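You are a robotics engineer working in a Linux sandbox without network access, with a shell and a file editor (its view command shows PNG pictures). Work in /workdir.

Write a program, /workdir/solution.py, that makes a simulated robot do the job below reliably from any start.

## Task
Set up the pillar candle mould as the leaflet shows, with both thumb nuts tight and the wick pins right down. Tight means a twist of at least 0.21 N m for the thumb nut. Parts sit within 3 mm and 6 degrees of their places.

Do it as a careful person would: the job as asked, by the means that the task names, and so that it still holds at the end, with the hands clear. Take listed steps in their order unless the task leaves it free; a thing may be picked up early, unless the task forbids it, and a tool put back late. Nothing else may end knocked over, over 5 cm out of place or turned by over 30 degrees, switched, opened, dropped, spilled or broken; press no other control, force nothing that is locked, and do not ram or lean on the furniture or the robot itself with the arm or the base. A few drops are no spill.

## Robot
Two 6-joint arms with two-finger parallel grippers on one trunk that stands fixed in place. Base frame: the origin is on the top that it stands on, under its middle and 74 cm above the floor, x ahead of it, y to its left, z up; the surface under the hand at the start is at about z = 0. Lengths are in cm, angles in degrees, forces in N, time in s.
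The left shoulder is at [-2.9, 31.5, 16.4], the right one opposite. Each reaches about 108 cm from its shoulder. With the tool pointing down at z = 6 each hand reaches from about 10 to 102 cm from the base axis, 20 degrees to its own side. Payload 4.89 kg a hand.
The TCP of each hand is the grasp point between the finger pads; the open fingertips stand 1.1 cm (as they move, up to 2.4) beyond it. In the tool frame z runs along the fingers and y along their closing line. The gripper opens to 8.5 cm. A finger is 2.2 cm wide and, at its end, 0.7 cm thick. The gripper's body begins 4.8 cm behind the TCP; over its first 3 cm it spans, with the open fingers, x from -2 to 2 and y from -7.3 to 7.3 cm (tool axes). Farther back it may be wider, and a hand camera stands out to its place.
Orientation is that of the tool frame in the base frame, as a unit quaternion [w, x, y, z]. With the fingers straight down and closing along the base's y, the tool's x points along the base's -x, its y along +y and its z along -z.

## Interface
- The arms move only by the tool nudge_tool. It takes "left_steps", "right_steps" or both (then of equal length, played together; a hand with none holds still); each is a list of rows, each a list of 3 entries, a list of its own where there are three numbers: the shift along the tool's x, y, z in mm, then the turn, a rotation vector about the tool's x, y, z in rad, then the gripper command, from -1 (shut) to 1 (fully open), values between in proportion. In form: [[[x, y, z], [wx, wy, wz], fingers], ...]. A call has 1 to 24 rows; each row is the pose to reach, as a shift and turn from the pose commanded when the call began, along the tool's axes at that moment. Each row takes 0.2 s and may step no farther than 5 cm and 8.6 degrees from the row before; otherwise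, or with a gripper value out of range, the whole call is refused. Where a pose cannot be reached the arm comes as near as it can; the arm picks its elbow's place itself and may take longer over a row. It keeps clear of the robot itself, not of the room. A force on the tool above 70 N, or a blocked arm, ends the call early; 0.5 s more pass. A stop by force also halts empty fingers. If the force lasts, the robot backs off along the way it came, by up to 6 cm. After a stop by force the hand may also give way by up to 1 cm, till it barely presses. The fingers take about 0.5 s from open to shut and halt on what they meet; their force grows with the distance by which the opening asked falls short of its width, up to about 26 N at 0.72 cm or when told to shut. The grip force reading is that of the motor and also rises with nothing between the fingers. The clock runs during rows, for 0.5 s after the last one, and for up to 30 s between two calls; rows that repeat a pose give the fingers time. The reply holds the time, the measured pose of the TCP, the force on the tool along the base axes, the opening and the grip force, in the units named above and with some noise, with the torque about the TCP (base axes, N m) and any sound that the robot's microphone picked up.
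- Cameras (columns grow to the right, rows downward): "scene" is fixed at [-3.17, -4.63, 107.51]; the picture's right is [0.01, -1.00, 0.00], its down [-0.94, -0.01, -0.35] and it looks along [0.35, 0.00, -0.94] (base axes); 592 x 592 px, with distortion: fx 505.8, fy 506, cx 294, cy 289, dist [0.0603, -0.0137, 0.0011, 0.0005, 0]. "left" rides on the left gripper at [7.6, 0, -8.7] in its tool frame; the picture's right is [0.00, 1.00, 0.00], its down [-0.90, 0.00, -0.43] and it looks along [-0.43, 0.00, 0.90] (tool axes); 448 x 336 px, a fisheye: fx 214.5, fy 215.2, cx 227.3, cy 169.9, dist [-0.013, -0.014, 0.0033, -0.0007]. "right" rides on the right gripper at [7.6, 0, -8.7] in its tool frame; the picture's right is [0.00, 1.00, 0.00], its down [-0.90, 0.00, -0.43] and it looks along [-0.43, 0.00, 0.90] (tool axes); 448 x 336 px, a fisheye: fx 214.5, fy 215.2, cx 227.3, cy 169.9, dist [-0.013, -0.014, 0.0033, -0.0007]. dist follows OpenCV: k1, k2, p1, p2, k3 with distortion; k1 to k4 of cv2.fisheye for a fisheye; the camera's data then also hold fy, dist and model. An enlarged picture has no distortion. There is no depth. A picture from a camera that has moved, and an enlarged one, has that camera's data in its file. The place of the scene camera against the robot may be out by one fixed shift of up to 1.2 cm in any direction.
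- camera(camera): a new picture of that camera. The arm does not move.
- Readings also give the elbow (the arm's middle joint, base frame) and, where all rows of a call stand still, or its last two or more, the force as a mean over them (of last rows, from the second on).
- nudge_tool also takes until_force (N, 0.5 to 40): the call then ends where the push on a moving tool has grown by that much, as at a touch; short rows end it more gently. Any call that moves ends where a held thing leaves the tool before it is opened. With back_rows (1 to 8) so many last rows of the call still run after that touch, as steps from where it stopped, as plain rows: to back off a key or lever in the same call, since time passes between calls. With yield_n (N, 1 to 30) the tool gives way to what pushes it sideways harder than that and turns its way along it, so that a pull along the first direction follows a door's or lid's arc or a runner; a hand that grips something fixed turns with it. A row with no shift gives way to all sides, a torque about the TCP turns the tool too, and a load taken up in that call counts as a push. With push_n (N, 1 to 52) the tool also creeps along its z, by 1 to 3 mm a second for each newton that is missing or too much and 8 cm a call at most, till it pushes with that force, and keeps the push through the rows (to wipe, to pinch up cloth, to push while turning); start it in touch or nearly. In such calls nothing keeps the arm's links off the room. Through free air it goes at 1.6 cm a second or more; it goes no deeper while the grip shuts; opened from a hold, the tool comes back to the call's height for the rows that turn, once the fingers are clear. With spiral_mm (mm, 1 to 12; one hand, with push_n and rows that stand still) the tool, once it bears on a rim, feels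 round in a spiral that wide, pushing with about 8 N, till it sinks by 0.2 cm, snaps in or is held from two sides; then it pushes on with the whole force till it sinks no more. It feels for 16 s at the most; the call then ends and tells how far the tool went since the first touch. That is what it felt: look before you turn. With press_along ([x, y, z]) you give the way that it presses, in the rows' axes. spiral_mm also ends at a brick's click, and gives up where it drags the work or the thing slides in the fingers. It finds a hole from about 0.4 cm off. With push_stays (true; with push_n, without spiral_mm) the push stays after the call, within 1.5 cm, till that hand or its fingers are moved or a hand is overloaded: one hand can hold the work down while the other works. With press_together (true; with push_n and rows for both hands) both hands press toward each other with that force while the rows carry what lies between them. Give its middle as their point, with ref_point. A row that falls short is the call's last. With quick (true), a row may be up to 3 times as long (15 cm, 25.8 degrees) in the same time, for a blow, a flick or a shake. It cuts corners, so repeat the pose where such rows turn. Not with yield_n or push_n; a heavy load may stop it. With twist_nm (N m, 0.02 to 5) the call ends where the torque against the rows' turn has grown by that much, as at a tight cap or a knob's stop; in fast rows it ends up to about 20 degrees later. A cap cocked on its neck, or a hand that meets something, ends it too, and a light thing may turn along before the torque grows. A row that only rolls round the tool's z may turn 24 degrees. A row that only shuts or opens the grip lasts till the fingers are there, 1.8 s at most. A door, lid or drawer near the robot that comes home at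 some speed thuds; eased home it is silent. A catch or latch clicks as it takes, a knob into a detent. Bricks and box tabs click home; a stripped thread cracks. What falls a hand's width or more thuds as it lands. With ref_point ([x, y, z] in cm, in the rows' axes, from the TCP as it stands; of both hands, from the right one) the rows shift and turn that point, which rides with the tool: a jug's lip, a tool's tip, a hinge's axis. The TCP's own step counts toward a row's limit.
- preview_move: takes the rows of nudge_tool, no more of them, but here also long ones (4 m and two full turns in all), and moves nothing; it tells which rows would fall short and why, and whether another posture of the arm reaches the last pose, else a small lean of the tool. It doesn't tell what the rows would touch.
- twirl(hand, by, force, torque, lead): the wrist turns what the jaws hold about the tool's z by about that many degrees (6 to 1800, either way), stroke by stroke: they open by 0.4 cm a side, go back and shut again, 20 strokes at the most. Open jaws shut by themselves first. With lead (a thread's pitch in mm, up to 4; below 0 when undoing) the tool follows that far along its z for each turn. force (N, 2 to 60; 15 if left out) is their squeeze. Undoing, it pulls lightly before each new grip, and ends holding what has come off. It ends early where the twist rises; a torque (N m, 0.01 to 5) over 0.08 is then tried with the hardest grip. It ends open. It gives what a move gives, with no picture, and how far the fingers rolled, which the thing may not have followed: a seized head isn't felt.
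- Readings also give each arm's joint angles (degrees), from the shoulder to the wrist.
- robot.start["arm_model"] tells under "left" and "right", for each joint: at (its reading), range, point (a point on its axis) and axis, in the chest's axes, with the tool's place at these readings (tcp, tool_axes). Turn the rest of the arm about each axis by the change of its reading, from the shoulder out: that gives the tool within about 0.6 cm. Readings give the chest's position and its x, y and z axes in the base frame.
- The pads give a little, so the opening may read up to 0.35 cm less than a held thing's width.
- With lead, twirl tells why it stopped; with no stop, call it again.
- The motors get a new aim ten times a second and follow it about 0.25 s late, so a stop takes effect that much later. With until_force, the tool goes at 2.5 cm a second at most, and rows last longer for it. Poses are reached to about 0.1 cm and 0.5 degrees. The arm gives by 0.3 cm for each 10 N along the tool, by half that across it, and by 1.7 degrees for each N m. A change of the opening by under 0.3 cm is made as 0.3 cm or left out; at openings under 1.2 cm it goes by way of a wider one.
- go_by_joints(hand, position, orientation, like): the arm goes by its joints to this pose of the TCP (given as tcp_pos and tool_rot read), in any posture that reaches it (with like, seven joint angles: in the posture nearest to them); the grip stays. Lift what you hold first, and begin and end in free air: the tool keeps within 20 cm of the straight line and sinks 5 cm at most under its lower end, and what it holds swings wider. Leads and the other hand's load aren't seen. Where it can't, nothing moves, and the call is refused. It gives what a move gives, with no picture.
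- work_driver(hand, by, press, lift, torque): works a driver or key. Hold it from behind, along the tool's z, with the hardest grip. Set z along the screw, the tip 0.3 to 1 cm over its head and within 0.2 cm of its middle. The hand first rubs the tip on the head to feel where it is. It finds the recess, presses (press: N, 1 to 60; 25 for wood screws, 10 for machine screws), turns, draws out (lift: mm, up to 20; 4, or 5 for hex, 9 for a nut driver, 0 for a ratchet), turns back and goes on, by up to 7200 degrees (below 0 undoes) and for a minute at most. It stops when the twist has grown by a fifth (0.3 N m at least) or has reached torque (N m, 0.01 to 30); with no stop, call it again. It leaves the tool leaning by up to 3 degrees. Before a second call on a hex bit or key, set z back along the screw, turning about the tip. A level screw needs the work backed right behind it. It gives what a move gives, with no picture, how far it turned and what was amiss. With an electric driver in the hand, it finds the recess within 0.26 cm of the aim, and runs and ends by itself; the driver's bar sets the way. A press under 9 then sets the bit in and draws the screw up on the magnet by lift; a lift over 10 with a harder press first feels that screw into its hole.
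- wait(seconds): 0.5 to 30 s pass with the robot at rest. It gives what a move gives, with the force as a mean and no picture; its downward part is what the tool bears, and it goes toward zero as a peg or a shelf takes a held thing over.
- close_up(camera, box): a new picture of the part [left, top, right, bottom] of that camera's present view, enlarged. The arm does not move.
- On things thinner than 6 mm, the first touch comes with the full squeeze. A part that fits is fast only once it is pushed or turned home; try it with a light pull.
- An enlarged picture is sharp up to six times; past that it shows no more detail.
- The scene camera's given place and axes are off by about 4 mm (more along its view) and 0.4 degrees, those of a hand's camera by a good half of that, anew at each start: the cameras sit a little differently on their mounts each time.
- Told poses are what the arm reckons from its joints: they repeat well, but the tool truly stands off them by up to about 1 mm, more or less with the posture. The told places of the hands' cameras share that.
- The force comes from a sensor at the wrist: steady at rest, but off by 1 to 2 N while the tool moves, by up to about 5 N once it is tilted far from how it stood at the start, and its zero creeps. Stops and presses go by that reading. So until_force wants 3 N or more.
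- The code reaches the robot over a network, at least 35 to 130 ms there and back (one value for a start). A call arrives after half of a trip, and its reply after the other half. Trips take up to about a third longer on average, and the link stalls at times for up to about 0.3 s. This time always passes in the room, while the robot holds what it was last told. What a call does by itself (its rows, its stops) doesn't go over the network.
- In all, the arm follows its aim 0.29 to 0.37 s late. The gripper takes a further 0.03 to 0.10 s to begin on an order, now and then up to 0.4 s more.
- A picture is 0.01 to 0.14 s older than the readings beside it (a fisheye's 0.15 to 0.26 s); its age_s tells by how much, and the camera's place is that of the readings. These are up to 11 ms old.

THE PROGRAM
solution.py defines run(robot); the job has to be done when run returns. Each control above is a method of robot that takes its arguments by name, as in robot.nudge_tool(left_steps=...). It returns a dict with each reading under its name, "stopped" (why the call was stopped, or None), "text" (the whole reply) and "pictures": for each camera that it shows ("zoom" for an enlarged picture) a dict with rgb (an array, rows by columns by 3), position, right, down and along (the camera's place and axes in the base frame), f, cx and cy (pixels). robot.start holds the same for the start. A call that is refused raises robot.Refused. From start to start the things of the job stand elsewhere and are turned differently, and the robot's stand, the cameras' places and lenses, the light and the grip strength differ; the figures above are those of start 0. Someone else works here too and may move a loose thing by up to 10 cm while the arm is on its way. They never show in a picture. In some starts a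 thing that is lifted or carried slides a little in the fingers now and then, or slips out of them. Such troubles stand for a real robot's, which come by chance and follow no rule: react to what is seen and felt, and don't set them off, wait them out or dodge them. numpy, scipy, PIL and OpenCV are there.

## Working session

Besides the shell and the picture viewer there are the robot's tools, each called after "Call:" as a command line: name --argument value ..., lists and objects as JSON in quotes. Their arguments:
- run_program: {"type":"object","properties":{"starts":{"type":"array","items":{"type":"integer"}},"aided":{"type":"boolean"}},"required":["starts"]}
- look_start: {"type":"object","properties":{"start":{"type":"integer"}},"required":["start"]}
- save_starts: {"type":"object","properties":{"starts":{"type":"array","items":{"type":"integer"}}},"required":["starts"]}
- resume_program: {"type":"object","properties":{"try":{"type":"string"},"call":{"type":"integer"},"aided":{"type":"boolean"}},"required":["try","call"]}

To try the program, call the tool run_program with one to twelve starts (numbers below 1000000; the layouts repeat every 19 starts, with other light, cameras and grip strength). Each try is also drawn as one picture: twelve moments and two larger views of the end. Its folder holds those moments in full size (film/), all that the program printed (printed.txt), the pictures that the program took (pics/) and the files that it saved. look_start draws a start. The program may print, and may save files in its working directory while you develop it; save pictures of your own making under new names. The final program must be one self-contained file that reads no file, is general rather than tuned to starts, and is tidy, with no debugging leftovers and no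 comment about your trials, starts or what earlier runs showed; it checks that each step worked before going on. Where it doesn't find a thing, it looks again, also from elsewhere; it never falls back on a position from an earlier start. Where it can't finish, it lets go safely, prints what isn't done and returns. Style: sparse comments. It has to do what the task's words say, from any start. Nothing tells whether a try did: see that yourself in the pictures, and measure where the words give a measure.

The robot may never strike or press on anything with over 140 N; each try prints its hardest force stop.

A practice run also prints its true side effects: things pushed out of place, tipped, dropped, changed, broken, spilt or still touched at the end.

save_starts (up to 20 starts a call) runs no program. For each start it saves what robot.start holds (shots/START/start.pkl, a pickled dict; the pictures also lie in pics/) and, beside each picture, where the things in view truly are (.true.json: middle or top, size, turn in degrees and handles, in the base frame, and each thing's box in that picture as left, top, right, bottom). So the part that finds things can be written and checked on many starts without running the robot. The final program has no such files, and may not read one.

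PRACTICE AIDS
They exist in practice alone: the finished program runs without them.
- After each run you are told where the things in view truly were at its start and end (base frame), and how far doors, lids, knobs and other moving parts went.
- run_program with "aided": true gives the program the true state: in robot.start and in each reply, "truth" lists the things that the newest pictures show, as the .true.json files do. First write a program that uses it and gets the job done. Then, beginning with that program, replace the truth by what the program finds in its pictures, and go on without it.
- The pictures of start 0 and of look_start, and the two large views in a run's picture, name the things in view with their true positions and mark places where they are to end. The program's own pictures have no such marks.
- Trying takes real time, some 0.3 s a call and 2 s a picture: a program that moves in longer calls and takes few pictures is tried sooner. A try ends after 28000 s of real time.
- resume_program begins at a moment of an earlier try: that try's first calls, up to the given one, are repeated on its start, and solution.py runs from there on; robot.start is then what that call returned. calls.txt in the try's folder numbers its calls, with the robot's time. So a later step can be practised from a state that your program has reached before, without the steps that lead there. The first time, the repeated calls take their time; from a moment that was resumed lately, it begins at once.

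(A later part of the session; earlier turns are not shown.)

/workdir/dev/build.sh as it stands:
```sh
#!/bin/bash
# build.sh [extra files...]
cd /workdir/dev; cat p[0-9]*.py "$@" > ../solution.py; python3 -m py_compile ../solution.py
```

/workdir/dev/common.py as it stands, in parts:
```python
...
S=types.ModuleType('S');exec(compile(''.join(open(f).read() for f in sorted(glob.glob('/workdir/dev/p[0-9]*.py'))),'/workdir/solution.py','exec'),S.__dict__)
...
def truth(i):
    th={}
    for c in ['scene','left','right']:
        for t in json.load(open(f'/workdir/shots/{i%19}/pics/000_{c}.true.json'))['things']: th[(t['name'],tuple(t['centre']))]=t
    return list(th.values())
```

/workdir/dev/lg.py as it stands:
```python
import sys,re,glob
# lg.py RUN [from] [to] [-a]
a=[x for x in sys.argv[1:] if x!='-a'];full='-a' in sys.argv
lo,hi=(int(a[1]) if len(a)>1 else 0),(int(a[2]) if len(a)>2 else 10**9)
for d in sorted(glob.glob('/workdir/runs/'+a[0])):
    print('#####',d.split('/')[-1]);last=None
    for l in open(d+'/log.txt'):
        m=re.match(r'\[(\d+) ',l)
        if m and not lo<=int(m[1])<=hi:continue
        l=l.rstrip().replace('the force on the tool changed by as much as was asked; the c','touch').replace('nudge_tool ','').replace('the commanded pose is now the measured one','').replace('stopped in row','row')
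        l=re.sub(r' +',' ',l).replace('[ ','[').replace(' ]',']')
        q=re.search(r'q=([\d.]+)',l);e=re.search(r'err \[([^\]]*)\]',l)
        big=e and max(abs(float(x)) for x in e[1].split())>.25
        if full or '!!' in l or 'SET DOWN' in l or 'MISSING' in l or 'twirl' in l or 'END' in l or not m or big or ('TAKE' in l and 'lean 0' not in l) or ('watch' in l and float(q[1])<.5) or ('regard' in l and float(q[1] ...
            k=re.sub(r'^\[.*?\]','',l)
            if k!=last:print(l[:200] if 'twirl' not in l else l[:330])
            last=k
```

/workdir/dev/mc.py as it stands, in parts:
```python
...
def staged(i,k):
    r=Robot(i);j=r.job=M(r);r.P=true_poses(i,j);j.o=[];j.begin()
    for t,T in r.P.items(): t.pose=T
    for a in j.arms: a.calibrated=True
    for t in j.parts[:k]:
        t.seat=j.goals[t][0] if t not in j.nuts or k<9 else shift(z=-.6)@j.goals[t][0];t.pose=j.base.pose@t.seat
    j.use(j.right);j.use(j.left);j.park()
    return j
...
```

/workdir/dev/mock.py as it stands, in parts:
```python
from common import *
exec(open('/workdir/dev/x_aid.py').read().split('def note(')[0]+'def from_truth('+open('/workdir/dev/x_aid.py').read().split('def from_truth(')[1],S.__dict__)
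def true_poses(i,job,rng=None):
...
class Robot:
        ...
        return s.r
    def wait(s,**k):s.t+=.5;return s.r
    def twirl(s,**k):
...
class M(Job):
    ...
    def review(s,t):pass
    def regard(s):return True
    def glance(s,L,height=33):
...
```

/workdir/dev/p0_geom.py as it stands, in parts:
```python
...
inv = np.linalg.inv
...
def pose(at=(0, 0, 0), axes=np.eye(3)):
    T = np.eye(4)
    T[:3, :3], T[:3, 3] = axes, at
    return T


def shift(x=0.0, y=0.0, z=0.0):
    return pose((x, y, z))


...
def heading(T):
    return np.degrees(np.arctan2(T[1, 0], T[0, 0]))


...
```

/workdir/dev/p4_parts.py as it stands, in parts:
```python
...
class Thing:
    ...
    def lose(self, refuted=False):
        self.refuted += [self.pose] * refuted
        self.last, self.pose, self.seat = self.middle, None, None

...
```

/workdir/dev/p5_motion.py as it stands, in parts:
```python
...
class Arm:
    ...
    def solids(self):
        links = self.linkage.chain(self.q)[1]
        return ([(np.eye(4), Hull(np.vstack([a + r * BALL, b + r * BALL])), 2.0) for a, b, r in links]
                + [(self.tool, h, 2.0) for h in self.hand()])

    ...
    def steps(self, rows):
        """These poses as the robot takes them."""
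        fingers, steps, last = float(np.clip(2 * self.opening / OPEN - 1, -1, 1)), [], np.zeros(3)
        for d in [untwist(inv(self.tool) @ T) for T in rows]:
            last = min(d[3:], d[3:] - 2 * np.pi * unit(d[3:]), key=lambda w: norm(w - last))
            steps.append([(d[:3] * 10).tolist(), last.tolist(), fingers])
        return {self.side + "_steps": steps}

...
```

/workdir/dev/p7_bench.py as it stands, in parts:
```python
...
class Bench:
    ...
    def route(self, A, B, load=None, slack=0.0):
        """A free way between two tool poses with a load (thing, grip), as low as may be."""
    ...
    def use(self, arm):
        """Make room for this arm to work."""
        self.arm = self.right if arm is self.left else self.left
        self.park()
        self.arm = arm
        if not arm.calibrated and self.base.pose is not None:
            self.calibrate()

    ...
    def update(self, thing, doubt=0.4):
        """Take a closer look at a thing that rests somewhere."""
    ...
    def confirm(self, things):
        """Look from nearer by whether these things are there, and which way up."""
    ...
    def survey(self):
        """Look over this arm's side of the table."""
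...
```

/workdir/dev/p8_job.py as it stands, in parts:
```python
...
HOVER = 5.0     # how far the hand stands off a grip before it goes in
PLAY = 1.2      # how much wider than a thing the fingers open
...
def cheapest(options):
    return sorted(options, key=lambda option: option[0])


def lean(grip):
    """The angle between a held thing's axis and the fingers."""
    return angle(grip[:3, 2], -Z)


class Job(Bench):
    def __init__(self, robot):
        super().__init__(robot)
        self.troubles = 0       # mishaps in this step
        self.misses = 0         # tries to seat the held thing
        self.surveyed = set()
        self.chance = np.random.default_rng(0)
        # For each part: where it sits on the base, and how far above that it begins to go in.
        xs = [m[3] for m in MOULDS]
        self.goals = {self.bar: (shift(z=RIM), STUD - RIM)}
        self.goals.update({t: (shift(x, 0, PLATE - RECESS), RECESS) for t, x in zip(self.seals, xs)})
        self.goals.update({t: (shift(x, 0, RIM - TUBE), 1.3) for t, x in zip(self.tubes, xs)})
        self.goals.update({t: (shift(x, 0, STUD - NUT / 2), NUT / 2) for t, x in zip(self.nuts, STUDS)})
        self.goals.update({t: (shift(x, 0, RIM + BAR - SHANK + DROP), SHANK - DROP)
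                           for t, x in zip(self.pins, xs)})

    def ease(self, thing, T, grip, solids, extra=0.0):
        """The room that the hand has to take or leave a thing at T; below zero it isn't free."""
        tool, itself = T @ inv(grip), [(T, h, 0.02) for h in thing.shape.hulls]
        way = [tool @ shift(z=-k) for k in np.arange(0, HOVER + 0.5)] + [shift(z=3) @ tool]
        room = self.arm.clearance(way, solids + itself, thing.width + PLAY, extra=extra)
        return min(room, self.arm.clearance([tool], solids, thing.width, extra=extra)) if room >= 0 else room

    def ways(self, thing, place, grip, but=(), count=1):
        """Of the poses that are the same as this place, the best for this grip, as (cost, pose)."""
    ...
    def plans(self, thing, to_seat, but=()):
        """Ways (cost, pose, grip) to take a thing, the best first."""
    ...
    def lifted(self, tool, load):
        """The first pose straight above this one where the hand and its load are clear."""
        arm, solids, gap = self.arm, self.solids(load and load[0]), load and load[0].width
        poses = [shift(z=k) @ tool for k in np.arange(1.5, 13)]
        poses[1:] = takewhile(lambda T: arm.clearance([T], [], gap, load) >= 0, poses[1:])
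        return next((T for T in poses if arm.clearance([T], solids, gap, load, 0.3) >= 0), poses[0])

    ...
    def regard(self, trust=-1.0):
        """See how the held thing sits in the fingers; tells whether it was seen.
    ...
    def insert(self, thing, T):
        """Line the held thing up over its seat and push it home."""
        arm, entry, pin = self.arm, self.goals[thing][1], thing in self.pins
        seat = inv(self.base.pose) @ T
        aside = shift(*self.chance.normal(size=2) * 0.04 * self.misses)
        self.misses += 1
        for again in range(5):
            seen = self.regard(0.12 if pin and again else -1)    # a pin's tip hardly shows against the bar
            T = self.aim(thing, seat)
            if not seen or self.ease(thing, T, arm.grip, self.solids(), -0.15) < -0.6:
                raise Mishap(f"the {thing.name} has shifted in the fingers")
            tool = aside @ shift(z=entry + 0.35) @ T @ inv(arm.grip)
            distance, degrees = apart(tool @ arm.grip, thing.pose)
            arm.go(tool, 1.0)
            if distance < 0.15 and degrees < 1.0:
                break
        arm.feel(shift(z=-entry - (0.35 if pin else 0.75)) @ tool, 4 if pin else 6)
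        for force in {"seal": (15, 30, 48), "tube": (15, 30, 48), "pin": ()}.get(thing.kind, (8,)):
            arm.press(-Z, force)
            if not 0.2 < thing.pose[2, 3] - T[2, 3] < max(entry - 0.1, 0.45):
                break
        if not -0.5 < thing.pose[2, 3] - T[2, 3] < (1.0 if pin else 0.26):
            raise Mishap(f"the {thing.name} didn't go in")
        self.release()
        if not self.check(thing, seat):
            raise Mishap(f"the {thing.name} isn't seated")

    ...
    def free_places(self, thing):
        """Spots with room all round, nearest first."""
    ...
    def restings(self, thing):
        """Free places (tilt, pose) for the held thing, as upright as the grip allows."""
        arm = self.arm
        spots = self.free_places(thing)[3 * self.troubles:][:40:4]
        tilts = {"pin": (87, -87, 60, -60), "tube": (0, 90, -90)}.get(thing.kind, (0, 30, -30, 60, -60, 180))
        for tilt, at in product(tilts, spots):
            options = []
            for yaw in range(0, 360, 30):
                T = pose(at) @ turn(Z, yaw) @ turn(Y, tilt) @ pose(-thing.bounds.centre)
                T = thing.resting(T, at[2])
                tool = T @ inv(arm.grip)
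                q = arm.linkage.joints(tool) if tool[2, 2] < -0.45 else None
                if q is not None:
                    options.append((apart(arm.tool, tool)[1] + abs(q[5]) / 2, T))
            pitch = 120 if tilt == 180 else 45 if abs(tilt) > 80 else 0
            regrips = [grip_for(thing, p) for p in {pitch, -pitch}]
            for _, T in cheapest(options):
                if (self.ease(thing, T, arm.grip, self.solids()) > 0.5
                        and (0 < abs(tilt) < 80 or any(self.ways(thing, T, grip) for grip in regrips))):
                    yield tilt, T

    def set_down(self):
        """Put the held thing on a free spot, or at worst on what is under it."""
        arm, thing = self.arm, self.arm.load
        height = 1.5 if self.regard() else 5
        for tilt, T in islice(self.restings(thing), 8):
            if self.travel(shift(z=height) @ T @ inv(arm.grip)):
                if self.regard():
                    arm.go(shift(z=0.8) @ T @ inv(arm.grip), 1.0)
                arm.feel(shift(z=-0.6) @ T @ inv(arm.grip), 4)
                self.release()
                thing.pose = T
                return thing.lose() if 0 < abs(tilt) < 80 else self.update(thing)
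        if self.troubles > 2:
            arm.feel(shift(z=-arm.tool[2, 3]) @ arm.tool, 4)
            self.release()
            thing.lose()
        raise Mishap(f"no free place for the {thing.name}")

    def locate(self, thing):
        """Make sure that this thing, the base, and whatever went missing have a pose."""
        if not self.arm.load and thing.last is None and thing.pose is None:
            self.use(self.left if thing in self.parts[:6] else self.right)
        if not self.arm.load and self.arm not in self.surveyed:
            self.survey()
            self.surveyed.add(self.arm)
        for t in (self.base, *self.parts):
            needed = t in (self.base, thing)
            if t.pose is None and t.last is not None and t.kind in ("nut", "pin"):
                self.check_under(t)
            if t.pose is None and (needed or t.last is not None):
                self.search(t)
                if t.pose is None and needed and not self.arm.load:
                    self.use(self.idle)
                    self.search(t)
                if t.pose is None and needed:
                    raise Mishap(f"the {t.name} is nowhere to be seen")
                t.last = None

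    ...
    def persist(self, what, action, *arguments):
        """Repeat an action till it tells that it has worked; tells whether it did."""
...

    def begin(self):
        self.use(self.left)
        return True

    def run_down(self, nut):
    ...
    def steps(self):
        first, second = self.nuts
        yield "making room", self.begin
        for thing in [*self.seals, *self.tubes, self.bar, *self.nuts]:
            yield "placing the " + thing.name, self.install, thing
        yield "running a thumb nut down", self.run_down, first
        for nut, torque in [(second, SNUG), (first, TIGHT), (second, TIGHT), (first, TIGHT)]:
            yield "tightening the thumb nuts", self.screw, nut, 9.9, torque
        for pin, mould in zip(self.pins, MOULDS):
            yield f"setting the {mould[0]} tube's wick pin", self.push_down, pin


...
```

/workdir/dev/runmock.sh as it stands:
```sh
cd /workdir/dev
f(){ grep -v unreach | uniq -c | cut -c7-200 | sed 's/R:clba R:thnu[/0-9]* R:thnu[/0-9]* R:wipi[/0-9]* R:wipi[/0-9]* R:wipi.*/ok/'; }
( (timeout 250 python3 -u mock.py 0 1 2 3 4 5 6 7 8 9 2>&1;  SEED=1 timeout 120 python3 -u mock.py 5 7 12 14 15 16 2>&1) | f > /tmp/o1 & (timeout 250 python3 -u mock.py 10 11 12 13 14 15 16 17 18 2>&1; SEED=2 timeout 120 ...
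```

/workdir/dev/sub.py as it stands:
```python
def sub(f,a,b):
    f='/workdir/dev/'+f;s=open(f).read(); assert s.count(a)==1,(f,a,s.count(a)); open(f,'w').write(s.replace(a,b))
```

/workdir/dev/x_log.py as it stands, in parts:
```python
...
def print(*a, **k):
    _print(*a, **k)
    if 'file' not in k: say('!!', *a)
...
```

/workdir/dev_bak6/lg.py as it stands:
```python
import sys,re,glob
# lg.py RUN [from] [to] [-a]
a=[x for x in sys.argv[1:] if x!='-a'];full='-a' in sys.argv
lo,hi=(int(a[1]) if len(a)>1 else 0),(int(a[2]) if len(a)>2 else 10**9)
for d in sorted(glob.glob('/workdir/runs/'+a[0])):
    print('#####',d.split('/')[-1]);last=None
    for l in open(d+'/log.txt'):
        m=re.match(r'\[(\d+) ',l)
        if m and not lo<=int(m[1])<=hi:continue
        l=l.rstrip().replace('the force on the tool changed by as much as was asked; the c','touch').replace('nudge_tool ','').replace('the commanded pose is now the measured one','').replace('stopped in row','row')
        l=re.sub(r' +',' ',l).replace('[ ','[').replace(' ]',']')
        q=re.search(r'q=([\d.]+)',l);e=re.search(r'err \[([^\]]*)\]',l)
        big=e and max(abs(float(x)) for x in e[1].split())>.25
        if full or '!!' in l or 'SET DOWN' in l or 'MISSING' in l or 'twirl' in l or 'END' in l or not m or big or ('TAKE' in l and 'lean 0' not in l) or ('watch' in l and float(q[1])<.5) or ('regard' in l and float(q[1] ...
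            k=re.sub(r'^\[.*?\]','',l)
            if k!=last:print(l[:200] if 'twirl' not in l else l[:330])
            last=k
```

```bash
cd /workdir; python3 dev/lg.py '016_start71' 324 1125 -a | cut -c1-185 | grep -v 'watch mould base\|nudge\|push_n\|until_force' | head -150
```

```text
##### 016_start71
[324 308s] #33 watch square seal (41.82,21.14,1.36) y13 t0.0 q=0.02 mv [0.06 0.21] err [-2.48 -7.36 -0.06] tt0
[324 308s] !! placing the square seal: the square seal isn't where it was
[360 331s] identify square seal (44.35,28.41,1.55) y12 t0.0 q=0.70 err [0.05 -0.09 0.13] tt0
[360 331s] #34 identified cpu 2 []
[360 331s] TAKE left square seal (44.35,28.41,1.55) y12 t0.0 lean 0
[363 340s] #35 watch square seal (44.29,28.45,1.58) y12 t0.0 q=0.78 mv [0.2 0.18] err [-0.01 -0.05 0.16] tt0
[376 345s] #36 watch square seal (44.31,28.47,1.58) y12 t0.0 q=0.81 mv [0.18 0.04] err [0.01 -0.03 0.16] tt0
[380 351s] #37 watch square seal (44.29,28.46,1.58) y12 t0.0 q=0.70 mv [0.18 0.05] err [-0.01 -0.04 0.16] tt0
[384 361s] INSERT square seal (24.61,-5.64,1.35) y13 t0.1
[386 362s] #38 regard square seal (24.79,-5.64,3.63) y13 t0.3 q=0.72 gap 3.81 dg [0.07 -0.02 0.02 -0.01 -0.29 -0.24] err [-0.01 -0.04 0.21] tt0
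[395 365s] #40 regard square seal (24.61,-5.64,2.16) y13 t0.7 q=0.69 gap 3.81 dg [-0.02 -0.03 -0.01 -0.44 0.19 -0.12] err [-0. -0.03 0.13] tt0
[408 375s] #42 watch square seal (24.59,-5.67,1.44) y13 t0.3 q=0.69 mv [0.08 0.41] err [-0.01 -0.07 0.22] tt0
[408 375s] == placing the round tube real 649 cpu 76
[424 401s] calibrated right [0.11 0.04 -0.23 0.01 0.09 0.05] (31.00,-4.12,0.18) y13 t0.1 err [-0.01 -0.02 0.12] tt0
[424 401s] !! DRAG right round tube False None
[425 406s] !! DRAG left round tube False None
[425 406s] !! placing the round tube: the hands can't get at the round tube
[461 432s] identify round tube MISSING
[461 432s] #43 identified cpu 14 []
[494 464s] identify round tube (12.53,29.85,2.58) y91 t90.0 q=0.47 err [0.18 0.05 0.08] tt90
[494 464s] #44 identified cpu 15 ['round tube']
[494 464s] TAKE left round tube (12.53,29.85,2.58) y-89 t90.0 lean 45
[497 488s] #45 watch round tube (12.43,29.85,2.54) y-91 t90.2 q=0.63 mv [0.1 1.07] err [0.08 -0.02 0.02] tt90
[510 493s] #46 watch round tube (12.45,29.87,2.55) y-91 t90.2 q=0.61 mv [0.05 0.21] err [0.1 0. 0.04] tt90
[515 499s] #47 watch round tube (12.43,29.87,2.56) y-90 t90.1 q=0.64 mv [0.07 0.22] err [0.08 0.02 0.06] tt90
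[518 502s] SET DOWN round tube
[523 503s] #48 regard round tube (12.47,29.83,4.09) y-87 t89.6 q=0.74 gap 5.0 dg [-0.11 -0. 0.06 0.06 -0.07 0.06] err [0.12 -0.02 0.12] tt90
[526 514s] !! sound ['heard: thud']
[526 514s] {} -> | {'heard': 'thud'} [31.47, -18.03, 18.88] [-3.6, 1.5, 1.1] 5.98
[526 514s] !! FORCED DROP round tube (31.68,-18.36,11.25) y-58 t2.5
[527 515s] !! placing the round tube: the round tube is not in the hand
[552 530s] identify round tube (28.28,-8.56,4.37) y9 t102.5 q=0.70 err [-0.02 -0.07 0.05] tt103
[552 530s] #49 identified cpu 2 []
[553 538s] TAKE right round tube (29.47,-16.78,2.54) y98 t77.5 lean 20
[556 544s] #50 watch round tube (29.41,-16.72,2.36) y98 t77.7 q=0.77 mv [0.2 0.4] err [-0.11 -0.02 -0.14] tt103
[569 549s] #51 watch round tube (29.42,-16.71,2.43) y98 t77.6 q=0.78 mv [0.07 0.1] err [-0.09 -0.01 -0.07] tt103
[574 555s] #52 watch round tube (29.39,-16.57,2.51) y98 t77.1 q=0.77 mv [0.17 0.57] err [-0.12 0.12 0.06] tt103
[579 568s] INSERT round tube (37.43,-2.63,1.90) y23 t0.1
[584 569s] #53 regard round tube (37.41,-2.59,5.06) y23 t0.3 q=0.77 gap 5.0 dg [0.01 0.01 -0.1 0.12 0.18 0.05] err [0.03 0.01 0.11] tt180
[596 572s] #55 regard round tube (37.37,-2.72,3.48) y23 t0.4 q=0.78 gap 5.0 dg [0.01 0.01 0.01 0.08 0.07 0.03] err [-0.03 0.01 0.13] tt179
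[609 584s] #57 watch round tube (37.40,-2.68,1.77) y23 t0.7 q=0.74 mv [0.09 0.74] err [-0.06 0.04 0.02] tt180
[609 584s] == placing the hexagonal tube real 923 cpu 123
[642 600s] identify clamp board (34.36,-28.75,0.23) y1 t0.0 q=0.85 err [-0.04 -0.05 0.18] tt0
[642 600s] identify clamp bar (34.22,-20.69,2.92) y1 t2.9 q=0.79 err [-0.07 -0.01 0.32] tt0
[642 600s] identify thumb nut (27.36,-28.88,1.55) y17 t0.0 q=0.75 err [-0.04 -0.08 0.15] tt0
[642 600s] identify thumb nut (37.39,-28.68,1.58) y-8 t0.0 q=0.74 err [-0.01 0.02 0.18] tt0
[642 600s] identify wick pin (30.29,-36.32,1.78) y0 t0.0 q=0.71 err [-0.11 -0.02 0.18] tt1
[642 600s] identify wick pin (36.31,-36.23,1.75) y-0 t0.0 q=0.69 err [-0.09 -0.03 0.15] tt1
[642 600s] identify wick pin (42.33,-36.10,1.73) y2 t0.0 q=0.68 err [-0.07 -0. 0.13] tt1
[642 600s] #58 identified cpu 25 []
[643 636s] TAKE left hexagonal tube (32.39,20.66,1.47) y-39 t0.0 lean 0
[646 640s] #59 watch hexagonal tube (32.48,20.66,1.42) y-39 t0.0 q=0.72 mv [0.1 0.42] err [0.08 -0.04 -0.03] tt0
[659 644s] #60 watch hexagonal tube (32.48,20.65,1.45) y-39 t0.0 q=0.73 mv [0.05 0.13] err [0.09 -0.05 -0.] tt0
[663 650s] #61 watch hexagonal tube (32.48,20.67,1.49) y-39 t0.0 q=0.64 mv [0.1 0.11] err [0.08 -0.03 0.04] tt0
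[668 658s] !! sound ['heard: thud']
[668 658s] {} -> | {'heard': 'thud'} [31.92, 11.76, 20.55] [0.3, 0.0, 0.3] 5.6
[668 658s] !! FORCED DROP hexagonal tube (31.96,11.74,12.99) y-41 t0.3
[669 659s] !! placing the hexagonal tube: the hexagonal tube is not in the hand
[706 683s] identify hexagonal tube (36.35,16.13,3.77) y154 t90.0 q=0.64 err [0.04 -0.07 0.07] tt90
[706 683s] #62 identified cpu 24 []
[706 683s] TAKE left hexagonal tube (36.35,16.13,3.77) y154 t90.0 lean 45
[710 718s] #63 watch hexagonal tube (36.34,16.24,3.79) y154 t89.9 q=0.66 mv [0.15 0.15] err [0.02 0.05 0.1] tt90
[723 723s] #64 watch hexagonal tube (36.26,16.23,3.80) y154 t90.0 q=0.64 mv [0.12 0.05] err [-0.05 0.04 0.1] tt90
[728 729s] #65 watch hexagonal tube (36.27,16.25,3.82) y153 t89.9 q=0.71 mv [0.12 0.11] err [-0.04 0.06 0.13] tt90
[731 733s] SET DOWN hexagonal tube
[734 734s] #66 regard hexagonal tube (36.24,16.23,6.34) y155 t90.7 q=0.78 gap 5.32 dg [-0.04 -0.03 -0.05 -0.09 0.57 -0.45] err [-0.08 -0.05 0.08] tt90
[739 744s] #67 regard hexagonal tube (30.12,8.05,1.58) y30 t0.4 q=0.72 gap 5.32 dg [0.13 -0.05 0.07 0.23 0.03 0.13] err [0.04 0.03 0.03] tt1
[745 751s] #68 watch hexagonal tube (30.04,8.03,0.03) y29 t0.0 q=0.67 mv [0.06 0.75] err [0.05 0.03 -0.02] tt0
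[745 751s] TAKE left hexagonal tube (30.04,8.03,0.03) y-31 t0.0 lean 0
[748 755s] #69 watch hexagonal tube (30.03,7.94,0.02) y-31 t0.1 q=0.65 mv [0.09 0.15] err [0.04 -0.06 -0.03] tt0
[761 760s] #70 watch hexagonal tube (30.02,7.98,0.08) y-31 t0.1 q=0.62 mv [0.09 0.09] err [0.03 -0.02 0.03] tt0
[765 765s] #71 watch hexagonal tube (30.06,7.96,0.09) y-31 t0.1 q=0.61 mv [0.1 0.11] err [0.07 -0.04 0.04] tt0
[769 774s] INSERT hexagonal tube (30.95,-4.17,1.85) y-47 t0.1
[774 775s] #72 regard hexagonal tube (30.95,-4.09,5.13) y-47 t0.4 q=0.72 gap 4.58 dg [-0.07 0. -0.05 -0.14 -0.13 0.04] err [0.03 -0.06 0.08] tt1
[786 778s] #74 regard hexagonal tube (31.05,-4.18,3.54) y-47 t0.1 q=0.70 gap 4.58 dg [-0.02 0.01 0.03 0. 0.17 0.14] err [0.05 0.01 0.19] tt0
[799 790s] #76 watch hexagonal tube (31.03,-4.24,1.81) y-47 t0.0 q=0.67 mv [0.1 0.11] err [0.03 -0.04 0.06] tt0
[799 790s] == placing the square tube real 1219 cpu 187
[799 790s] TAKE left square tube (37.01,48.38,2.18) y-156 t90.0 lean 45
[802 797s] #77 watch square tube (36.89,48.34,2.25) y-62 t90.0 q=0.67 mv [0.14 0.38] err [0.03 -0.01 0.05] tt90
[812 798s] !! placing the square tube: no room round the square tube
[814 802s] TAKE left square tube (33.78,40.43,2.24) y118 t90.0 lean 70
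[817 806s] #78 watch square tube (33.79,40.44,2.32) y53 t90.0 q=0.83 mv [0.12 0.05] err [0.04 0. 0.12] tt90
[830 811s] #79 watch square tube (33.76,40.44,2.32) y-13 t90.0 q=0.83 mv [0.13 0.01] err [0.01 -0.01 0.12] tt90
[835 817s] #80 watch square tube (33.80,40.45,2.33) y-91 t90.1 q=0.70 mv [0.14 0.11] err [0.05 0. 0.12] tt90
[838 821s] SET DOWN square tube
[841 822s] #81 regard square tube (33.79,40.35,3.94) y-100 t91.6 q=0.89 gap 4.41 dg [-0.21 0.04 -0.11 0.35 1.52 -0.16] err [-0.02 -0. 0.13] tt90
[842 824s] {} -> row 6 (left hand): the held thing left the tool; the commanded pose is now the | [37.53, 46.83, 8.87] [-0.5, -0.3, -0.3] 0.0
[842 824s] !! placing the square tube: the square tube is not in the hand
[879 850s] identify square tube (34.38,40.17,2.28) y161 t90.0 q=0.80 err [-0.02 -0.12 0.08] tt90
[879 850s] #82 identified cpu 4 []
[879 850s] TAKE left square tube (37.18,48.19,2.28) y-161 t90.0 lean 45
[883 864s] #83 watch square tube (37.13,48.27,2.26) y3 t90.0 q=0.69 mv [0.11 0.16] err [-0.06 -0.04 0.06] tt90
[896 869s] #84 watch square tube (37.15,48.25,2.32) y37 t90.0 q=0.71 mv [0.12 0.12] err [-0.03 -0.07 0.12] tt90
[900 875s] #85 watch square tube (37.09,48.25,2.37) y-7 t90.0 q=0.78 mv [0.18 0.46] err [-0.06 -0.08 0.17] tt90
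[903 878s] SET DOWN square tube
[905 879s] #86 regard square tube (37.01,48.34,3.69) y52 t89.3 q=0.71 gap 4.41 dg [-0.11 0.03 -0.04 0.3 0.34 -0.09] err [-0.04 0.01 0.05] tt90
[907 888s] !! FORCED DROP square tube (38.32,49.25,8.26) y-17 t37.3
[908 890s] !! placing the square tube: the square tube is not in the hand
[945 914s] identify square tube (36.79,61.45,2.28) y15 t90.0 q=0.75 err [0.12 -0.05 0.08] tt90
[945 914s] #87 identified cpu 4 []
[945 914s] TAKE left square tube (36.79,61.45,2.28) y144 t90.0 lean 45
[949 930s] #88 watch square tube (36.71,61.34,2.35) y74 t89.9 q=0.75 mv [0.2 0.12] err [0.05 -0.15 0.16] tt90
[962 935s] #89 watch square tube (36.70,61.36,2.33) y-59 t90.2 q=0.77 mv [0.13 0.16] err [0.04 -0.14 0.12] tt90
[966 940s] #90 watch square tube (36.62,61.36,2.36) y-3 t90.0 q=0.80 mv [0.18 0.63] err [0. -0.12 0.16] tt90
[969 945s] SET DOWN square tube
[971 946s] #91 regard square tube (36.52,61.46,3.57) y98 t88.4 q=0.72 gap 4.41 dg [-0.24 -0.03 -0.12 -0.52 1.87 -0.06] err [-0.02 -0.13 -0.01] tt90
[972 952s] !! sound ['heard: thud']
[972 952s] {} -> row 18 (left hand): the held thing left the tool; the commanded pose is now the | {'heard': 'thud'} [36.99, 25.82, 20.37] [-0.3, 0.0, -0.1] 0.0
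[972 952s] !! placing the square tube: the square tube is not in the hand
[1009 976s] identify square tube (26.99,31.44,3.63) y136 t90.0 q=0.79 err [0.02 0.02 0.03] tt90
[1009 976s] #92 identified cpu 5 []
[1009 976s] TAKE left square tube (26.99,31.44,3.63) y-110 t90.0 lean 55
[1012 990s] #93 watch square tube (27.00,31.41,3.68) y-88 t90.0 q=0.78 mv [0.08 0.21] err [0.02 0.01 0.08] tt90
[1015 992s] #94 watch square tube (26.97,31.43,3.71) y30 t90.0 q=0.80 mv [0.12 0.07] err [-0.02 0.02 0.11] tt90
[1020 998s] #95 watch square tube (26.96,31.45,3.72) y30 t89.9 q=0.77 mv [0.13 0.18] err [-0.02 0.04 0.13] tt90
[1023 1002s] SET DOWN square tube
[1026 1003s] #96 regard square tube (27.01,31.44,5.14) y19 t88.4 q=0.82 gap 4.41 dg [0.09 0.01 0.01 0.21 -1.35 -0.46] err [0.03 0.02 0.16] tt90
[1031 1012s] #97 regard square tube (35.96,49.87,1.52) y120 t1.4 q=0.80 gap 4.41 dg [-0.06 0.05 0.06 0.08 0.96 0.38] err [0.03 -0.14 0.17] tt178
[1037 1019s] #98 watch square tube (36.01,50.00,0.14) y120 t0.1 q=0.82 mv [0.14 0.34]
[1037 1019s] TAKE left square tube (36.01,50.00,0.14) y-60 t0.1 lean 0
[1041 1028s] #99 watch square tube (36.05,50.04,0.05) y-60 t0.1 q=0.75 mv [0.07 0.15]
[1044 1031s] #100 watch square tube (36.06,50.06,0.03) y-60 t0.1 q=0.70 mv [0.04 0.07]
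[1048 1036s] #101 watch square tube (36.08,50.06,0.07) y-60 t0.1 q=0.59 mv [0.07 0.45]
[1053 1050s] INSERT square tube (24.59,-5.61,1.88) y13 t0.0
[1056 1051s] #102 regard square tube (24.47,-5.57,5.29) y12 t0.1 q=0.67 gap 4.41 dg [-0.12 -0.01 0.04 -0.09 0.37 -0.23] err [-0.02 0.03 0.14] tt180
[1064 1054s] #104 regard square tube (24.60,-5.70,3.49) y12 t0.1 q=0.68 gap 4.41 dg [0.01 -0.01 0.02 -0.09 -0.05 -0.14] err [0.01 0.01 0.14] tt180
[1075 1065s] #106 watch square tube (24.64,-5.65,1.82) y13 t0.3 q=0.76 mv [0.05 0.43] err [-0.04 -0.04 0.07] tt180
[1075 1065s] == placing the clamp bar real 1544 cpu 217
[1076 1069s] TAKE right clamp bar (34.22,-20.69,2.92) y1 t2.9 lean 0
[1080 1073s] #107 watch clamp bar (34.24,-20.68,2.80) y1 t2.4 q=0.81 mv [0.12 0.45] err [-0.06 0.01 0.2] tt0
[1094 1078s] #108 watch clamp bar (34.23,-20.71,2.81) y1 t2.3 q=0.81 mv [0.04 0.2] err [-0.07 -0.03 0.2] tt0
[1099 1084s] #109 watch clamp bar (34.23,-20.73,2.83) y1 t2.0 q=0.82 mv [0.03 0.23] err [-0.07 -0.05 0.22] tt0
[1103 1092s] INSERT clamp bar (31.05,-4.16,10.34) y13 t0.1
[1106 1094s] #110 regard clamp bar (31.08,-4.08,14.68) y12 t0.6 q=0.78 gap 1.99 dg [-0.02 0.02 0.09 -0.32 -0.03 0.06] err [-0.02 0.02 0.18] tt2
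[1110 1094s] !! placing the clamp bar: the clamp bar has shifted in the fingers
[1112 1097s] SET DOWN clamp bar
[1115 1098s] #112 regard clamp bar (31.06,-4.12,16.13) y12 t0.9 q=0.79 gap 1.99 dg [-0.02 -0.01 -0.04 -0.38 0.1 0.03] err [-0.04 -0.01 0.23] tt2
[1119 1104s] #113 regard clamp bar (29.72,8.02,7.99) y0 t30.0 q=0.77 gap 1.99 dg [0.01 0.01 -0.01 -0.26 -0.1 -0.17] err [0.12 0.02 0.14] tt30
```

```bash
cd /workdir; for s in 60 62 70; do python3 dev/lg.py "016_start$s" | grep '!!\|###\|TAKE\|SET DOWN\|MISS' | grep -v 'sound\|not in the hand' | cut -c1-130; done
```

```text
##### 016_start60
[72 70s] TAKE left round tube (22.06,39.05,1.53) y-22 t0.0 lean 20
[95 103s] SET DOWN round tube
[106 116s] TAKE left round seal (15.66,24.61,1.42) y-43 t17.5 lean 20
[119 122s] !! placing the round seal: no room round the round seal
[121 124s] TAKE left round seal (15.70,24.48,1.54) y-64 t33.6 lean 20
[137 133s] !! placing the round seal: no room round the round seal
[139 136s] TAKE left round seal (15.62,24.45,1.57) y-65 t33.7 lean 20
[198 177s] TAKE left round seal (16.79,25.56,1.75) y-65 t35.3 lean 30
[251 236s] !! placing the hexagonal seal: the hexagonal seal isn't where it was
[300 270s] !! placing the hexagonal seal: the square seal isn't where it was
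[538 466s] !! placing the square tube: the square tube isn't where it was
[698 631s] !! FORCED DROP clamp bar (29.22,-14.84,18.27) y4 t1.8
[741 697s] !! DRAG left clamp bar True [26.92 -17.06 3.81]
[768 744s] !! DRAG left clamp bar True [31.09 -16.48 3.68]
[796 795s] !! DRAG left clamp bar True [27.21 -19.16 3.71]
[825 849s] !! DRAG left clamp bar True [28.99 -21.2 3.69]
[853 900s] !! DRAG left clamp bar True [32.53 -19.58 2.03]
[881 950s] !! DRAG left clamp bar True [27.57 -21.76 2.04]
[1114 1139s] !! FORCED DROP wick pin (31.32,0.47,11.63) y44 t0.4
[1296 1293s] !! The mould is set up.
##### 016_start62
[71 74s] TAKE left round tube (18.59,40.32,1.64) y-14 t0.0 lean 45
[94 114s] SET DOWN round tube
[98 120s] !! FORCED DROP round tube (28.05,24.85,8.52) y-33 t0.3
[159 190s] SET DOWN round tube
[176 205s] TAKE left round seal (16.32,25.96,1.65) y-55 t29.8 lean 30
[428 412s] TAKE left square tube (43.53,53.73,2.33) y-143 t90.0 lean 45
[451 433s] SET DOWN square tube
[467 463s] !! placing the square tube: the square tube isn't where it was
[625 663s] !! FORCED DROP clamp bar (29.63,-10.04,16.33) y45 t0.2
[669 734s] !! DRAG left clamp bar True [37.96 -5.19 2.67]
[826 884s] !! FORCED DROP thumb nut (24.19,-23.62,17.65) y-34 t0.2
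[1110 1140s] !! The mould is set up.
##### 016_start70
[71 76s] TAKE left round tube (20.36,29.71,1.43) y-61 t0.0 lean 10
[94 111s] SET DOWN round tube
[228 236s] !! FORCED DROP square seal (44.47,21.55,16.99) y-28 t0.2
[343 354s] !! FORCED DROP round tube (27.18,-1.95,14.64) y-32 t0.2
[381 382s] TAKE left round tube (27.23,5.36,2.36) y-88 t75.9 lean 45
[404 406s] SET DOWN round tube
[478 484s] !! placing the round tube: the round tube didn't go in
[693 692s] TAKE right thumb nut (24.85,-33.45,1.48) y84 t0.0 lean 10
[998 984s] !! The mould is set up.
```

```bash
cd /workdir; python3 dev/lg.py '016_start70' 440 520 -a | cut -c1-185 | head -40; python3 dev/lg.py '016_start60' 698 930 -a | cut -c1-170 | grep -v 'identified\|watch mould' | head -50
```

```text
##### 016_start70
[446 458s] #47 watch round tube (32.08,-18.11,1.41) y20 t0.2 q=0.67 mv [0.05 0.15] err [-0.01 -0.01 -0.04] tt0
[450 464s] #48 watch round tube (32.10,-18.10,1.48) y20 t0.1 q=0.62 mv [0.08 0.11] err [0.01 0. 0.03] tt0
[454 471s] INSERT round tube (27.17,-2.03,1.84) y48 t0.1
[459 472s] #49 regard round tube (27.26,-2.04,5.16) y47 t0.5 q=0.71 gap 5.01 dg [-0.02 0. 0.02 -0.14 0.04 -0.] err [0.06 0. 0.11] tt0
[463 472s] #50 watch mould base (33.75,-1.12,0.13) y-172 t0.0 q=0.72 mv [0.04 0.05] err [0.04 -0.02 0.07] tt0
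[469 476s] #51 regard round tube (27.17,-2.05,3.40) y48 t0.4 q=0.73 gap 5.01 dg [-0.03 -0.01 -0.05 -0.07 0.31 0.] err [-0.01 -0.05 0.05] tt0
[475 476s] #52 watch mould base (33.73,-1.14,0.10) y-172 t0.0 q=0.67 mv [0.03 0.04] err [0.03 -0.03 0.04] tt0
[477 482s] {'until_force': 6} -> row 9 (right hand): the force on the tool changed by as much as was asked; the | [27.25, -1.97, 9.27] [0.1, -0.1, 0.3] 5.01
[478 484s] {'push_n': 15} -> | [27.27, -1.95, 8.82] [-0.7, 0.6, 9.8] 5.01
[478 484s] !! placing the round tube: the round tube didn't go in
[481 488s] INSERT round tube (27.19,-2.02,1.80) y48 t0.0
[486 489s] #53 regard round tube (27.12,-2.06,5.61) y48 t0.6 q=0.73 gap 5.01 dg [-0.08 -0.01 0.5 0.12 0.49 0.] err [-0.04 -0.07 0.06] tt1
[490 489s] #54 watch mould base (33.72,-1.15,0.12) y-172 t0.0 q=0.68 mv [0.02 0.05] err [0.02 -0.05 0.06] tt0
[496 493s] #55 regard round tube (27.15,-2.16,3.48) y48 t0.2 q=0.73 gap 5.01 dg [-0.04 -0. -0.02 0.04 0.04 0.] err [0.05 -0.05 0.13] tt0
[502 493s] #56 watch mould base (33.74,-1.16,0.12) y-172 t0.1 q=0.66 mv [0.02 0.07] err [0.04 -0.05 0.06] tt0
[504 499s] {'until_force': 6} -> row 9 (right hand): the force on the tool changed by as much as was asked; the | [27.26, -2.03, 8.83] [0.5, 1.0, 0.9] 5.01
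[505 501s] {'push_n': 15} -> | [27.26, -2.05, 8.41] [-0.9, -0.3, 10.1] 5.01
[509 506s] #57 watch round tube (27.24,-2.06,1.72) y48 t0.3 q=0.74 mv [0.11 0.32] err [0.06 -0.05 -0.03] tt0
[509 506s] == placing the hexagonal tube real 754 cpu 62
##### 016_start60
[698 631s] !! FORCED DROP clamp bar (29.22,-14.84,18.27) y4 t1.8
[699 632s] !! placing the clamp bar: the clamp bar is not in the hand
[736 655s] identify clamp bar (29.73,-17.68,3.81) y3 t90.0 q=0.76 err [-0.06 -0.08 0.21] tt90
[739 694s] {'until_force': 4} -> row 13 (left hand): the force on the tool changed by as much as was asked; the | [29.68, -18.01, 6.91] [0.4, 0.1, -0.5] 0.0
[740 695s] {'push_n': 5} -> | [27.02, -17.04, 6.92] [4.4, 0.0, 6.2] 0.0
[741 697s] !! DRAG left clamp bar True [26.92 -17.06 3.81]
[763 709s] identify clamp bar (28.24,-17.11,3.68) y3 t90.0 q=0.84 err [0.07 -0.01 0.08] tt90
[766 741s] {'until_force': 4} -> row 13 (left hand): the force on the tool changed by as much as was asked; the | [28.23, -17.48, 6.92] [0.1, 0.6, 1.1] 0.0
[767 743s] {'push_n': 5} -> | [30.97, -16.51, 6.93] [-2.6, -0.1, 4.0] 0.0
[768 744s] !! DRAG left clamp bar True [31.09 -16.48 3.68]
[790 755s] identify clamp bar (29.49,-16.83,3.71) y3 t90.0 q=0.84 err [0.11 -0.03 0.11] tt90
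[794 792s] {'until_force': 4} -> row 14 (left hand): the force on the tool changed by as much as was asked; the | [29.57, -17.25, 6.93] [0.3, 0.5, 0.2] 0.0
[795 794s] {'push_n': 5} -> | [27.35, -19.16, 6.92] [3.3, 1.9, 4.0] 0.0
[796 795s] !! DRAG left clamp bar True [27.21 -19.16 3.71]
[819 811s] identify clamp bar (28.45,-17.85,3.69) y3 t90.0 q=0.86 err [0.07 -0.05 0.09] tt90
[823 846s] {'until_force': 4} -> row 14 (left hand): the force on the tool changed by as much as was asked; the | [28.48, -18.3, 6.91] [0.0, 0.4, 0.2] 0.0
[824 848s] {'push_n': 5} -> | [29.0, -21.22, 6.53] [-0.2, 0.4, -0.8] 0.0
[825 849s] !! DRAG left clamp bar True [28.99 -21.2 3.69]
[848 864s] identify clamp bar (28.77,-20.96,1.63) y2 t2.4 q=0.77 err [0.07 -0.05 0.23] tt180
[851 897s] {'until_force': 4} -> row 15 (left hand): the force on the tool changed by as much as was asked; the | [28.78, -20.9, 4.51] [0.2, 0.1, 0.7] 0.0
[852 899s] {'push_n': 5} -> | [32.46, -19.66, 4.52] [-3.2, -0.6, 5.8] 0.0
[853 900s] !! DRAG left clamp bar True [32.53 -19.58 2.03]
[875 911s] identify clamp bar (32.27,-20.07,1.64) y3 t4.0 q=0.77 err [0.07 -0.05 0.24] tt180
[879 945s] {'until_force': 4} -> row 14 (left hand): the force on the tool changed by as much as was asked; the | [32.28, -20.04, 4.53] [-0.1, 0.3, 0.9] 0.0
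[880 947s] {'push_n': 5} -> | [27.56, -21.77, 4.52] [3.0, 2.2, 5.9] 0.0
[881 950s] !! DRAG left clamp bar True [27.57 -21.76 2.04]
[904 965s] identify clamp bar (31.75,-20.33,1.74) y3 t2.4 q=0.76 err [0.06 -0.02 0.34] tt180
[905 977s] TAKE right clamp bar (31.75,-20.33,1.74) y3 t2.4 lean 0
[909 981s] #80 watch clamp bar (31.68,-20.38,1.65) y3 t2.2 q=0.77 mv [0.12 0.48] err [-0.02 -0.06 0.25] tt180
[923 986s] #81 watch clamp bar (31.69,-20.39,1.62) y3 t2.2 q=0.77 mv [0.03 0.16] err [-0.01 -0.08 0.22] tt180
[928 992s] #82 watch clamp bar (31.69,-20.39,1.63) y3 t2.1 q=0.79 mv [0.01 0.1] err [-0.01 -0.08 0.23] tt180
```

```bash
cd /workdir/dev; cat sub.py; cat > /tmp/e1.py <<'EOF'
import sys; sys.path.insert(0,'/workdir/dev')
from sub import sub
f='p8_job.py'
sub(f,"""        self.surveyed = set()
""","")
sub(f,"""        if not self.arm.load and self.arm not in self.surveyed:
            self.survey()
            self.surveyed.add(self.arm)
""","")
sub(f,"""    def begin(self):
        self.use(self.left)
        return True
""","""    def begin(self, arm):
        self.use(arm)
        self.survey()
        return True
""")
sub(f,"""        yield "making room", self.begin
""","""        for arm in self.arms:
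            yield "looking round", self.begin, arm
""")
sub(f,'''        """Free places (tilt, pose) for the held thing, as upright as the grip allows."""
        arm = self.arm
        spots = self.free_places(thing)[3 * self.troubles:][:40:4]
        tilts = {"pin": (87, -87, 60, -60), "tube": (0, 90, -90)}.get(thing.kind, (0, 30, -30, 60, -60, 180))
        for tilt, at in product(tilts, spots):
''','''        """Free places for the held thing, as upright as the grip allows.
        Gives the pose to let it go at, and whether it will stay like that."""
        arm = self.arm
        spots = self.free_places(thing)[3 * self.troubles:][:40:4]
        tilts = {"pin": (87, -87, 60, -60), "tube": (0, 90, -90), "bar": [0]}.get(thing.kind, (0, 30, -30, 60, -60, 180))
        for tilt, fall, at in product(tilts, [0] if thing in self.tubes else (0, 1.5, 3), spots):
''')
sub(f,'''            for _, T in cheapest(options):
                if (self.ease(thing, T, arm.grip, self.solids()) > 0.5
                        and (0 < abs(tilt) < 80 or any(self.ways(thing, T, grip) for grip in regrips))):
                    yield tilt, T
''','''            topples = 0 < abs(tilt) < 80
            for _, T in cheapest(options):
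                if (self.ease(thing, shift(z=max(0, fall - 0.6)) @ T, arm.grip, self.solids()) > 0.5
                        and (topples or any(self.ways(thing, T, grip) for grip in regrips))):
                    yield shift(z=fall) @ T, not (topples or fall)
''')
sub(f,'''        for tilt, T in islice(self.restings(thing), 8):''','''        for T, stays in islice(self.restings(thing), 8):''')
sub(f,'''                return thing.lose() if 0 < abs(tilt) < 80 else self.update(thing)''','''                return self.update(thing) if stays else thing.lose()''')
sub(f,'''        if not -0.5 < thing.pose[2, 3] - T[2, 3] < (1.0 if pin else 0.26):''','''        slid = 1.5 if thing in self.tubes else 0.5      # the fingers may give way on it
        if not -slid < thing.pose[2, 3] - T[2, 3] < (1.0 if pin else 0.26):''')
sub('mock.py',"""    def wait(s,**k)""","""    def preview_move(s,**k):return {'text':''}
    def wait(s,**k)""")
sub('mock.py',"def regard(s):return True","def regard(s,*a):return True\n    def confirm(s,t):pass")
sub('mc.py',"j.begin()","j.use(j.left)")
EOF
python3 /tmp/e1.py; ./build.sh; cat common.py; bash runmock.sh
```

```text
def sub(f,a,b):
    f='/workdir/dev/'+f;s=open(f).read(); assert s.count(a)==1,(f,a,s.count(a)); open(f,'w').write(s.replace(a,b))
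import types,pickle,sys,glob,json,time
S=types.ModuleType('S');exec(compile(''.join(open(f).read() for f in sorted(glob.glob('/workdir/dev/p[0-9]*.py'))),'/workdir/solution.py','exec'),S.__dict__)
globals().update({k:v for k,v in S.__dict__.items() if not k.startswith('__')})
from dbg import *
np.set_printoptions(precision=2,suppress=True,linewidth=170)
def panos(run):
    fs=sorted(glob.glob(f'/workdir/runs/{run}/pics/*zoom.png'))
    return [stitch([loadpic(f) for f in fs[i:i+6]]) for i in range(0,len(fs),6)]
def truth(i):
    th={}
    for c in ['scene','left','right']:
        for t in json.load(open(f'/workdir/shots/{i%19}/pics/000_{c}.true.json'))['things']: th[(t['name'],tuple(t['centre']))]=t
    return list(th.values())
1 0 cpu 13 t 486 rose/10 hese/10 sqse rotu hetu sqtu ok
1 1 cpu 18 t 501 rose/10 hese sqse rotu hetu sqtu/30 ok
1 2 cpu 18 t 529 rotu/20 >(36,46) rose hese sqse rotu hetu sqtu ok
1 3 cpu 16 t 506 rotu/20 >(24,14) rose/20 hese sqse rotu hetu sqtu ok
1 4 cpu 17 t 533 rotu/30 >(34,50) rose/10 hese sqse rotu hetu sqtu ok
1 5 cpu 18 t 567 rotu/45 >(42,4) rose/30 hese sqse/10 rotu hetu sqtu/70 >(36,50) sqtu/45 >(36,50) sqtu ok
1 6 cpu 77 t 546 views2/3 rotu/45 >(24,6) rose/30 hese sqse/10 rotu hetu sqtu clba thnu thnu wipi/10 wipi/20 wipi/10
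1 7 cpu 18 t 536 rose/20 hese sqse rotu/30 hetu sqtu/70 >(32,14) sqtu/30 ok
1 8 cpu 17 t 509 rotu/20 >(36,48) rose hese/30 sqse rotu hetu sqtu ok
1 9 cpu 15 t 517 rotu/30 >(24,14) rose/20 hese sqse rotu hetu sqtu ok
1 5 cpu 16 t 565 rotu/45 >(42,4) rose/30 hese sqse/10 rotu hetu sqtu/90 >(36,50) sqtu/45 >(36,50) sqtu ok
1 7 cpu 19 t 563 rose/20 hese sqse rotu/55 >(34,50) rotu hetu sqtu/45 >(32,14) sqtu ok
1 12 cpu 15 t 540 rotu/20 >(34,50) rose/10 hese sqse rotu hetu sqtu/45 >(40,50) sqtu ok
1 14 cpu 17 t 562 rose/10 hese sqse rotu/45 >(24,10) rotu hetu sqtu/70 >(36,46) sqtu/45 >(36,46) sqtu ok
1 15 cpu 19 t 590 rose hese sqtu >(48,10) sqse rotu/90 >(36,46) rotu/45 >(36,46) rotu hetu sqtu ok
1 16 cpu 18 t 542 rose/45 >(30,16) rose hese sqse rotu/45 >(42,18) rotu hetu sqtu ok
1 10 cpu 18 t 594 rotu/10 >(24,16) rose/20 hese hetu >(34,20) sqse rotu hetu sqtu/70 >(30,20) sqtu/45 >(30,20) sqtu ok
1 11 cpu 15 t 521 rotu/20 >(36,42) rose hese sqse/10 rotu hetu sqtu ok
1 STUCK placing the square tube
1 12 cpu 112 t 875 rotu/20 >(34,50) rose/10 hese sqse rotu hetu
1 13 cpu 14 t 517 rotu/10 >(36,46) rose hese sqse rotu hetu sqtu ok
1 14 cpu 16 t 563 rose/10 hese sqse rotu/55 >(24,10) rotu hetu sqtu/70 >(36,46) sqtu/45 >(36,46) sqtu ok
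1 15 cpu 18 t 588 rose hese sqtu >(48,10) sqse rotu/90 >(36,46) rotu/45 >(36,46) rotu hetu sqtu ok
1 16 cpu 19 t 533 rose/45 >(30,16) rose hese sqse rotu/30 hetu sqtu ok
1 17 cpu 13 t 496 rose hese sqse rotu hetu sqtu ok
1 18 cpu 12 t 519 rotu >(36,48) rose/30 hese sqse rotu hetu sqtu ok
1 5 cpu 18 t 564 rotu/45 >(42,4) rose/30 hese sqse/10 rotu hetu sqtu/90 >(36,50) sqtu/45 >(36,50) sqtu ok
1 7 cpu 21 t 561 rose/20 hese sqse rotu/55 >(34,50) rotu hetu sqtu/45 >(32,14) sqtu ok
1 12 cpu 16 t 541 rotu/20 >(34,50) rose/10 hese sqse rotu hetu sqtu/55 >(40,50) sqtu ok
```

```bash
cd /workdir/dev; (timeout 200 python3 -u mock.py 12 2>&1 | uniq -c | cut -c1-200 | head -20) & (SEED=2 timeout 200 python3 -u mock.py 14 15 16 2>&1 | uniq -c | cut -c1-200 | head -20); wait; python3 - <<'EOF'
from mock import *
for i in (12,14):
  for t in truth(i):
    if 'tube' in t['name']: print(i,t['name'],t.get('centre'),t.get('yaw'),t.get('tilt'),t.get('size'))
EOF
```

```text
      1 STUCK placing the square tube
      1 12 cpu 107 t 875 rotu/20 >(34,50) rose/10 hese sqse rotu hetu
      1 STUCK placing the square tube
      1 14 cpu 140 t 743 rose/10 hese sqse rotu/90 >(24,10) rotu/45 >(24,10) rotu hetu views0/3 views0/3 views0/3 views0/3 views0/3 views0/3 views0/3 views0/3 views0/3 views0/3 views0/3 views0/3 views
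      1 15 cpu 14 t 548 rose hese sqtu >(48,10) sqse rotu/45 >(36,46) rotu hetu sqtu R:clba R:thnu R:thnu R:wipi R:wipi R:wipi
      1 16 cpu 16 t 537 rose/45 >(30,16) rose hese sqse rotu/55 >(42,18) rotu hetu sqtu R:clba R:thnu/10 R:thnu R:wipi R:wipi R:wipi
12 round mould tube [23.3, 39.4, 5.7] 173.0 0 [5.0, 5.0, 8.5]
12 hexagonal mould tube [34.6, 35.6, 5.7] -123.0 0 [5.3, 4.6, 8.5]
12 square mould tube [47.5, 49.1, 2.2] 113.0 90 [4.4, 4.4, 8.5]
14 round mould tube [16.9, 29.9, 2.5] -89.0 90 [5.0, 5.0, 8.5]
14 hexagonal mould tube [32.4, 20.7, 5.7] 141.0 0 [5.3, 4.6, 8.5]
14 square mould tube [35.3, 44.4, 2.2] 159.0 90 [4.4, 4.4, 8.5]
```

```bash
cd /workdir/dev; cat > /tmp/m12.py <<'EOF'
import sys; sys.path.insert(0,'/workdir/dev')
from mock import *
i=int(sys.argv[1])
r=Robot(i);j=r.job=M(r);r.P=true_poses(i,j);j.o=[]
S.ATTEMPTS=3
od=M.drag
def dr(s,t):
    x=od(s,t);print('drag',s.arm.side,x,t.last);return x
M.drag=dr
for st in j.steps():
    if 'square tube' in st[0]:
        t=j.tubes[2];print(t.middle,t.pose[:3,2],[ (p.name,p.pose[:3,3],heading(p.pose)) for p in j.props])
        j.use(j.left)
        for c,T,g in islice(j.plans(t,True),8):
            tool=T@inv(g);j.arm.opening=t.width+PLAY;hover=tool@shift(z=-HOVER);lf=j.lifted(tool,(t,g))
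            print(f'{c:.1f} lean {lean(g):.0f}',tool[:3,3],tool[:3,2],bool(j.route(j.arm.tool,hover)),bool(j.route(lf,j.arm.aloft,(t,g))))
    if not j.persist(*st):print('STUCK',st[0]);break
EOF
timeout 200 python3 -u /tmp/m12.py 12 2>&1 | cut -c1-400 & SEED=2 timeout 200 python3 -u /tmp/m12.py 14 > /tmp/o3 2>&1; wait; cut -c1-400 /tmp/o3
```

```text
[47.5 49.1  2.2] [0.92 0.39 0.  ] [('leaflet', array([62. ,  4.2,  0. ]), np.float64(0.0)), ('basket', array([63.5, 42.2,  0. ]), np.float64(0.0)), ('tube board', array([35. , 32.8,  0. ]), np.float64(0.0)), ('clamp board', array([ 35. , -25.2,   0. ]), np.float64(2.9999999999969997))]
drag right False None
drag left True [40.61 54.89  2.2 ]
drag right False None
drag left True [40.61 54.89  2.2 ]
drag right False None
drag left True [40.61 54.89  2.2 ]
STUCK placing the square tube
[35.3 44.4  2.2] [0.98 0.21 0.  ] [('leaflet', array([61.7, -4. ,  0. ]), np.float64(1.9999999999979994)), ('basket', array([63.2, 41.5,  0. ]), np.float64(0.0)), ('tube board', array([34.4, 29.3,  0. ]), np.float64(0.0)), ('clamp board', array([ 34.4, -28.7,   0. ]), np.float64(0.9999999999989999))]
drag right True [42.82 47.14  2.2 ]
drag right True [42.82 47.14  2.2 ]
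drag right True [42.82 47.14  2.2 ]
STUCK placing the square tube
```

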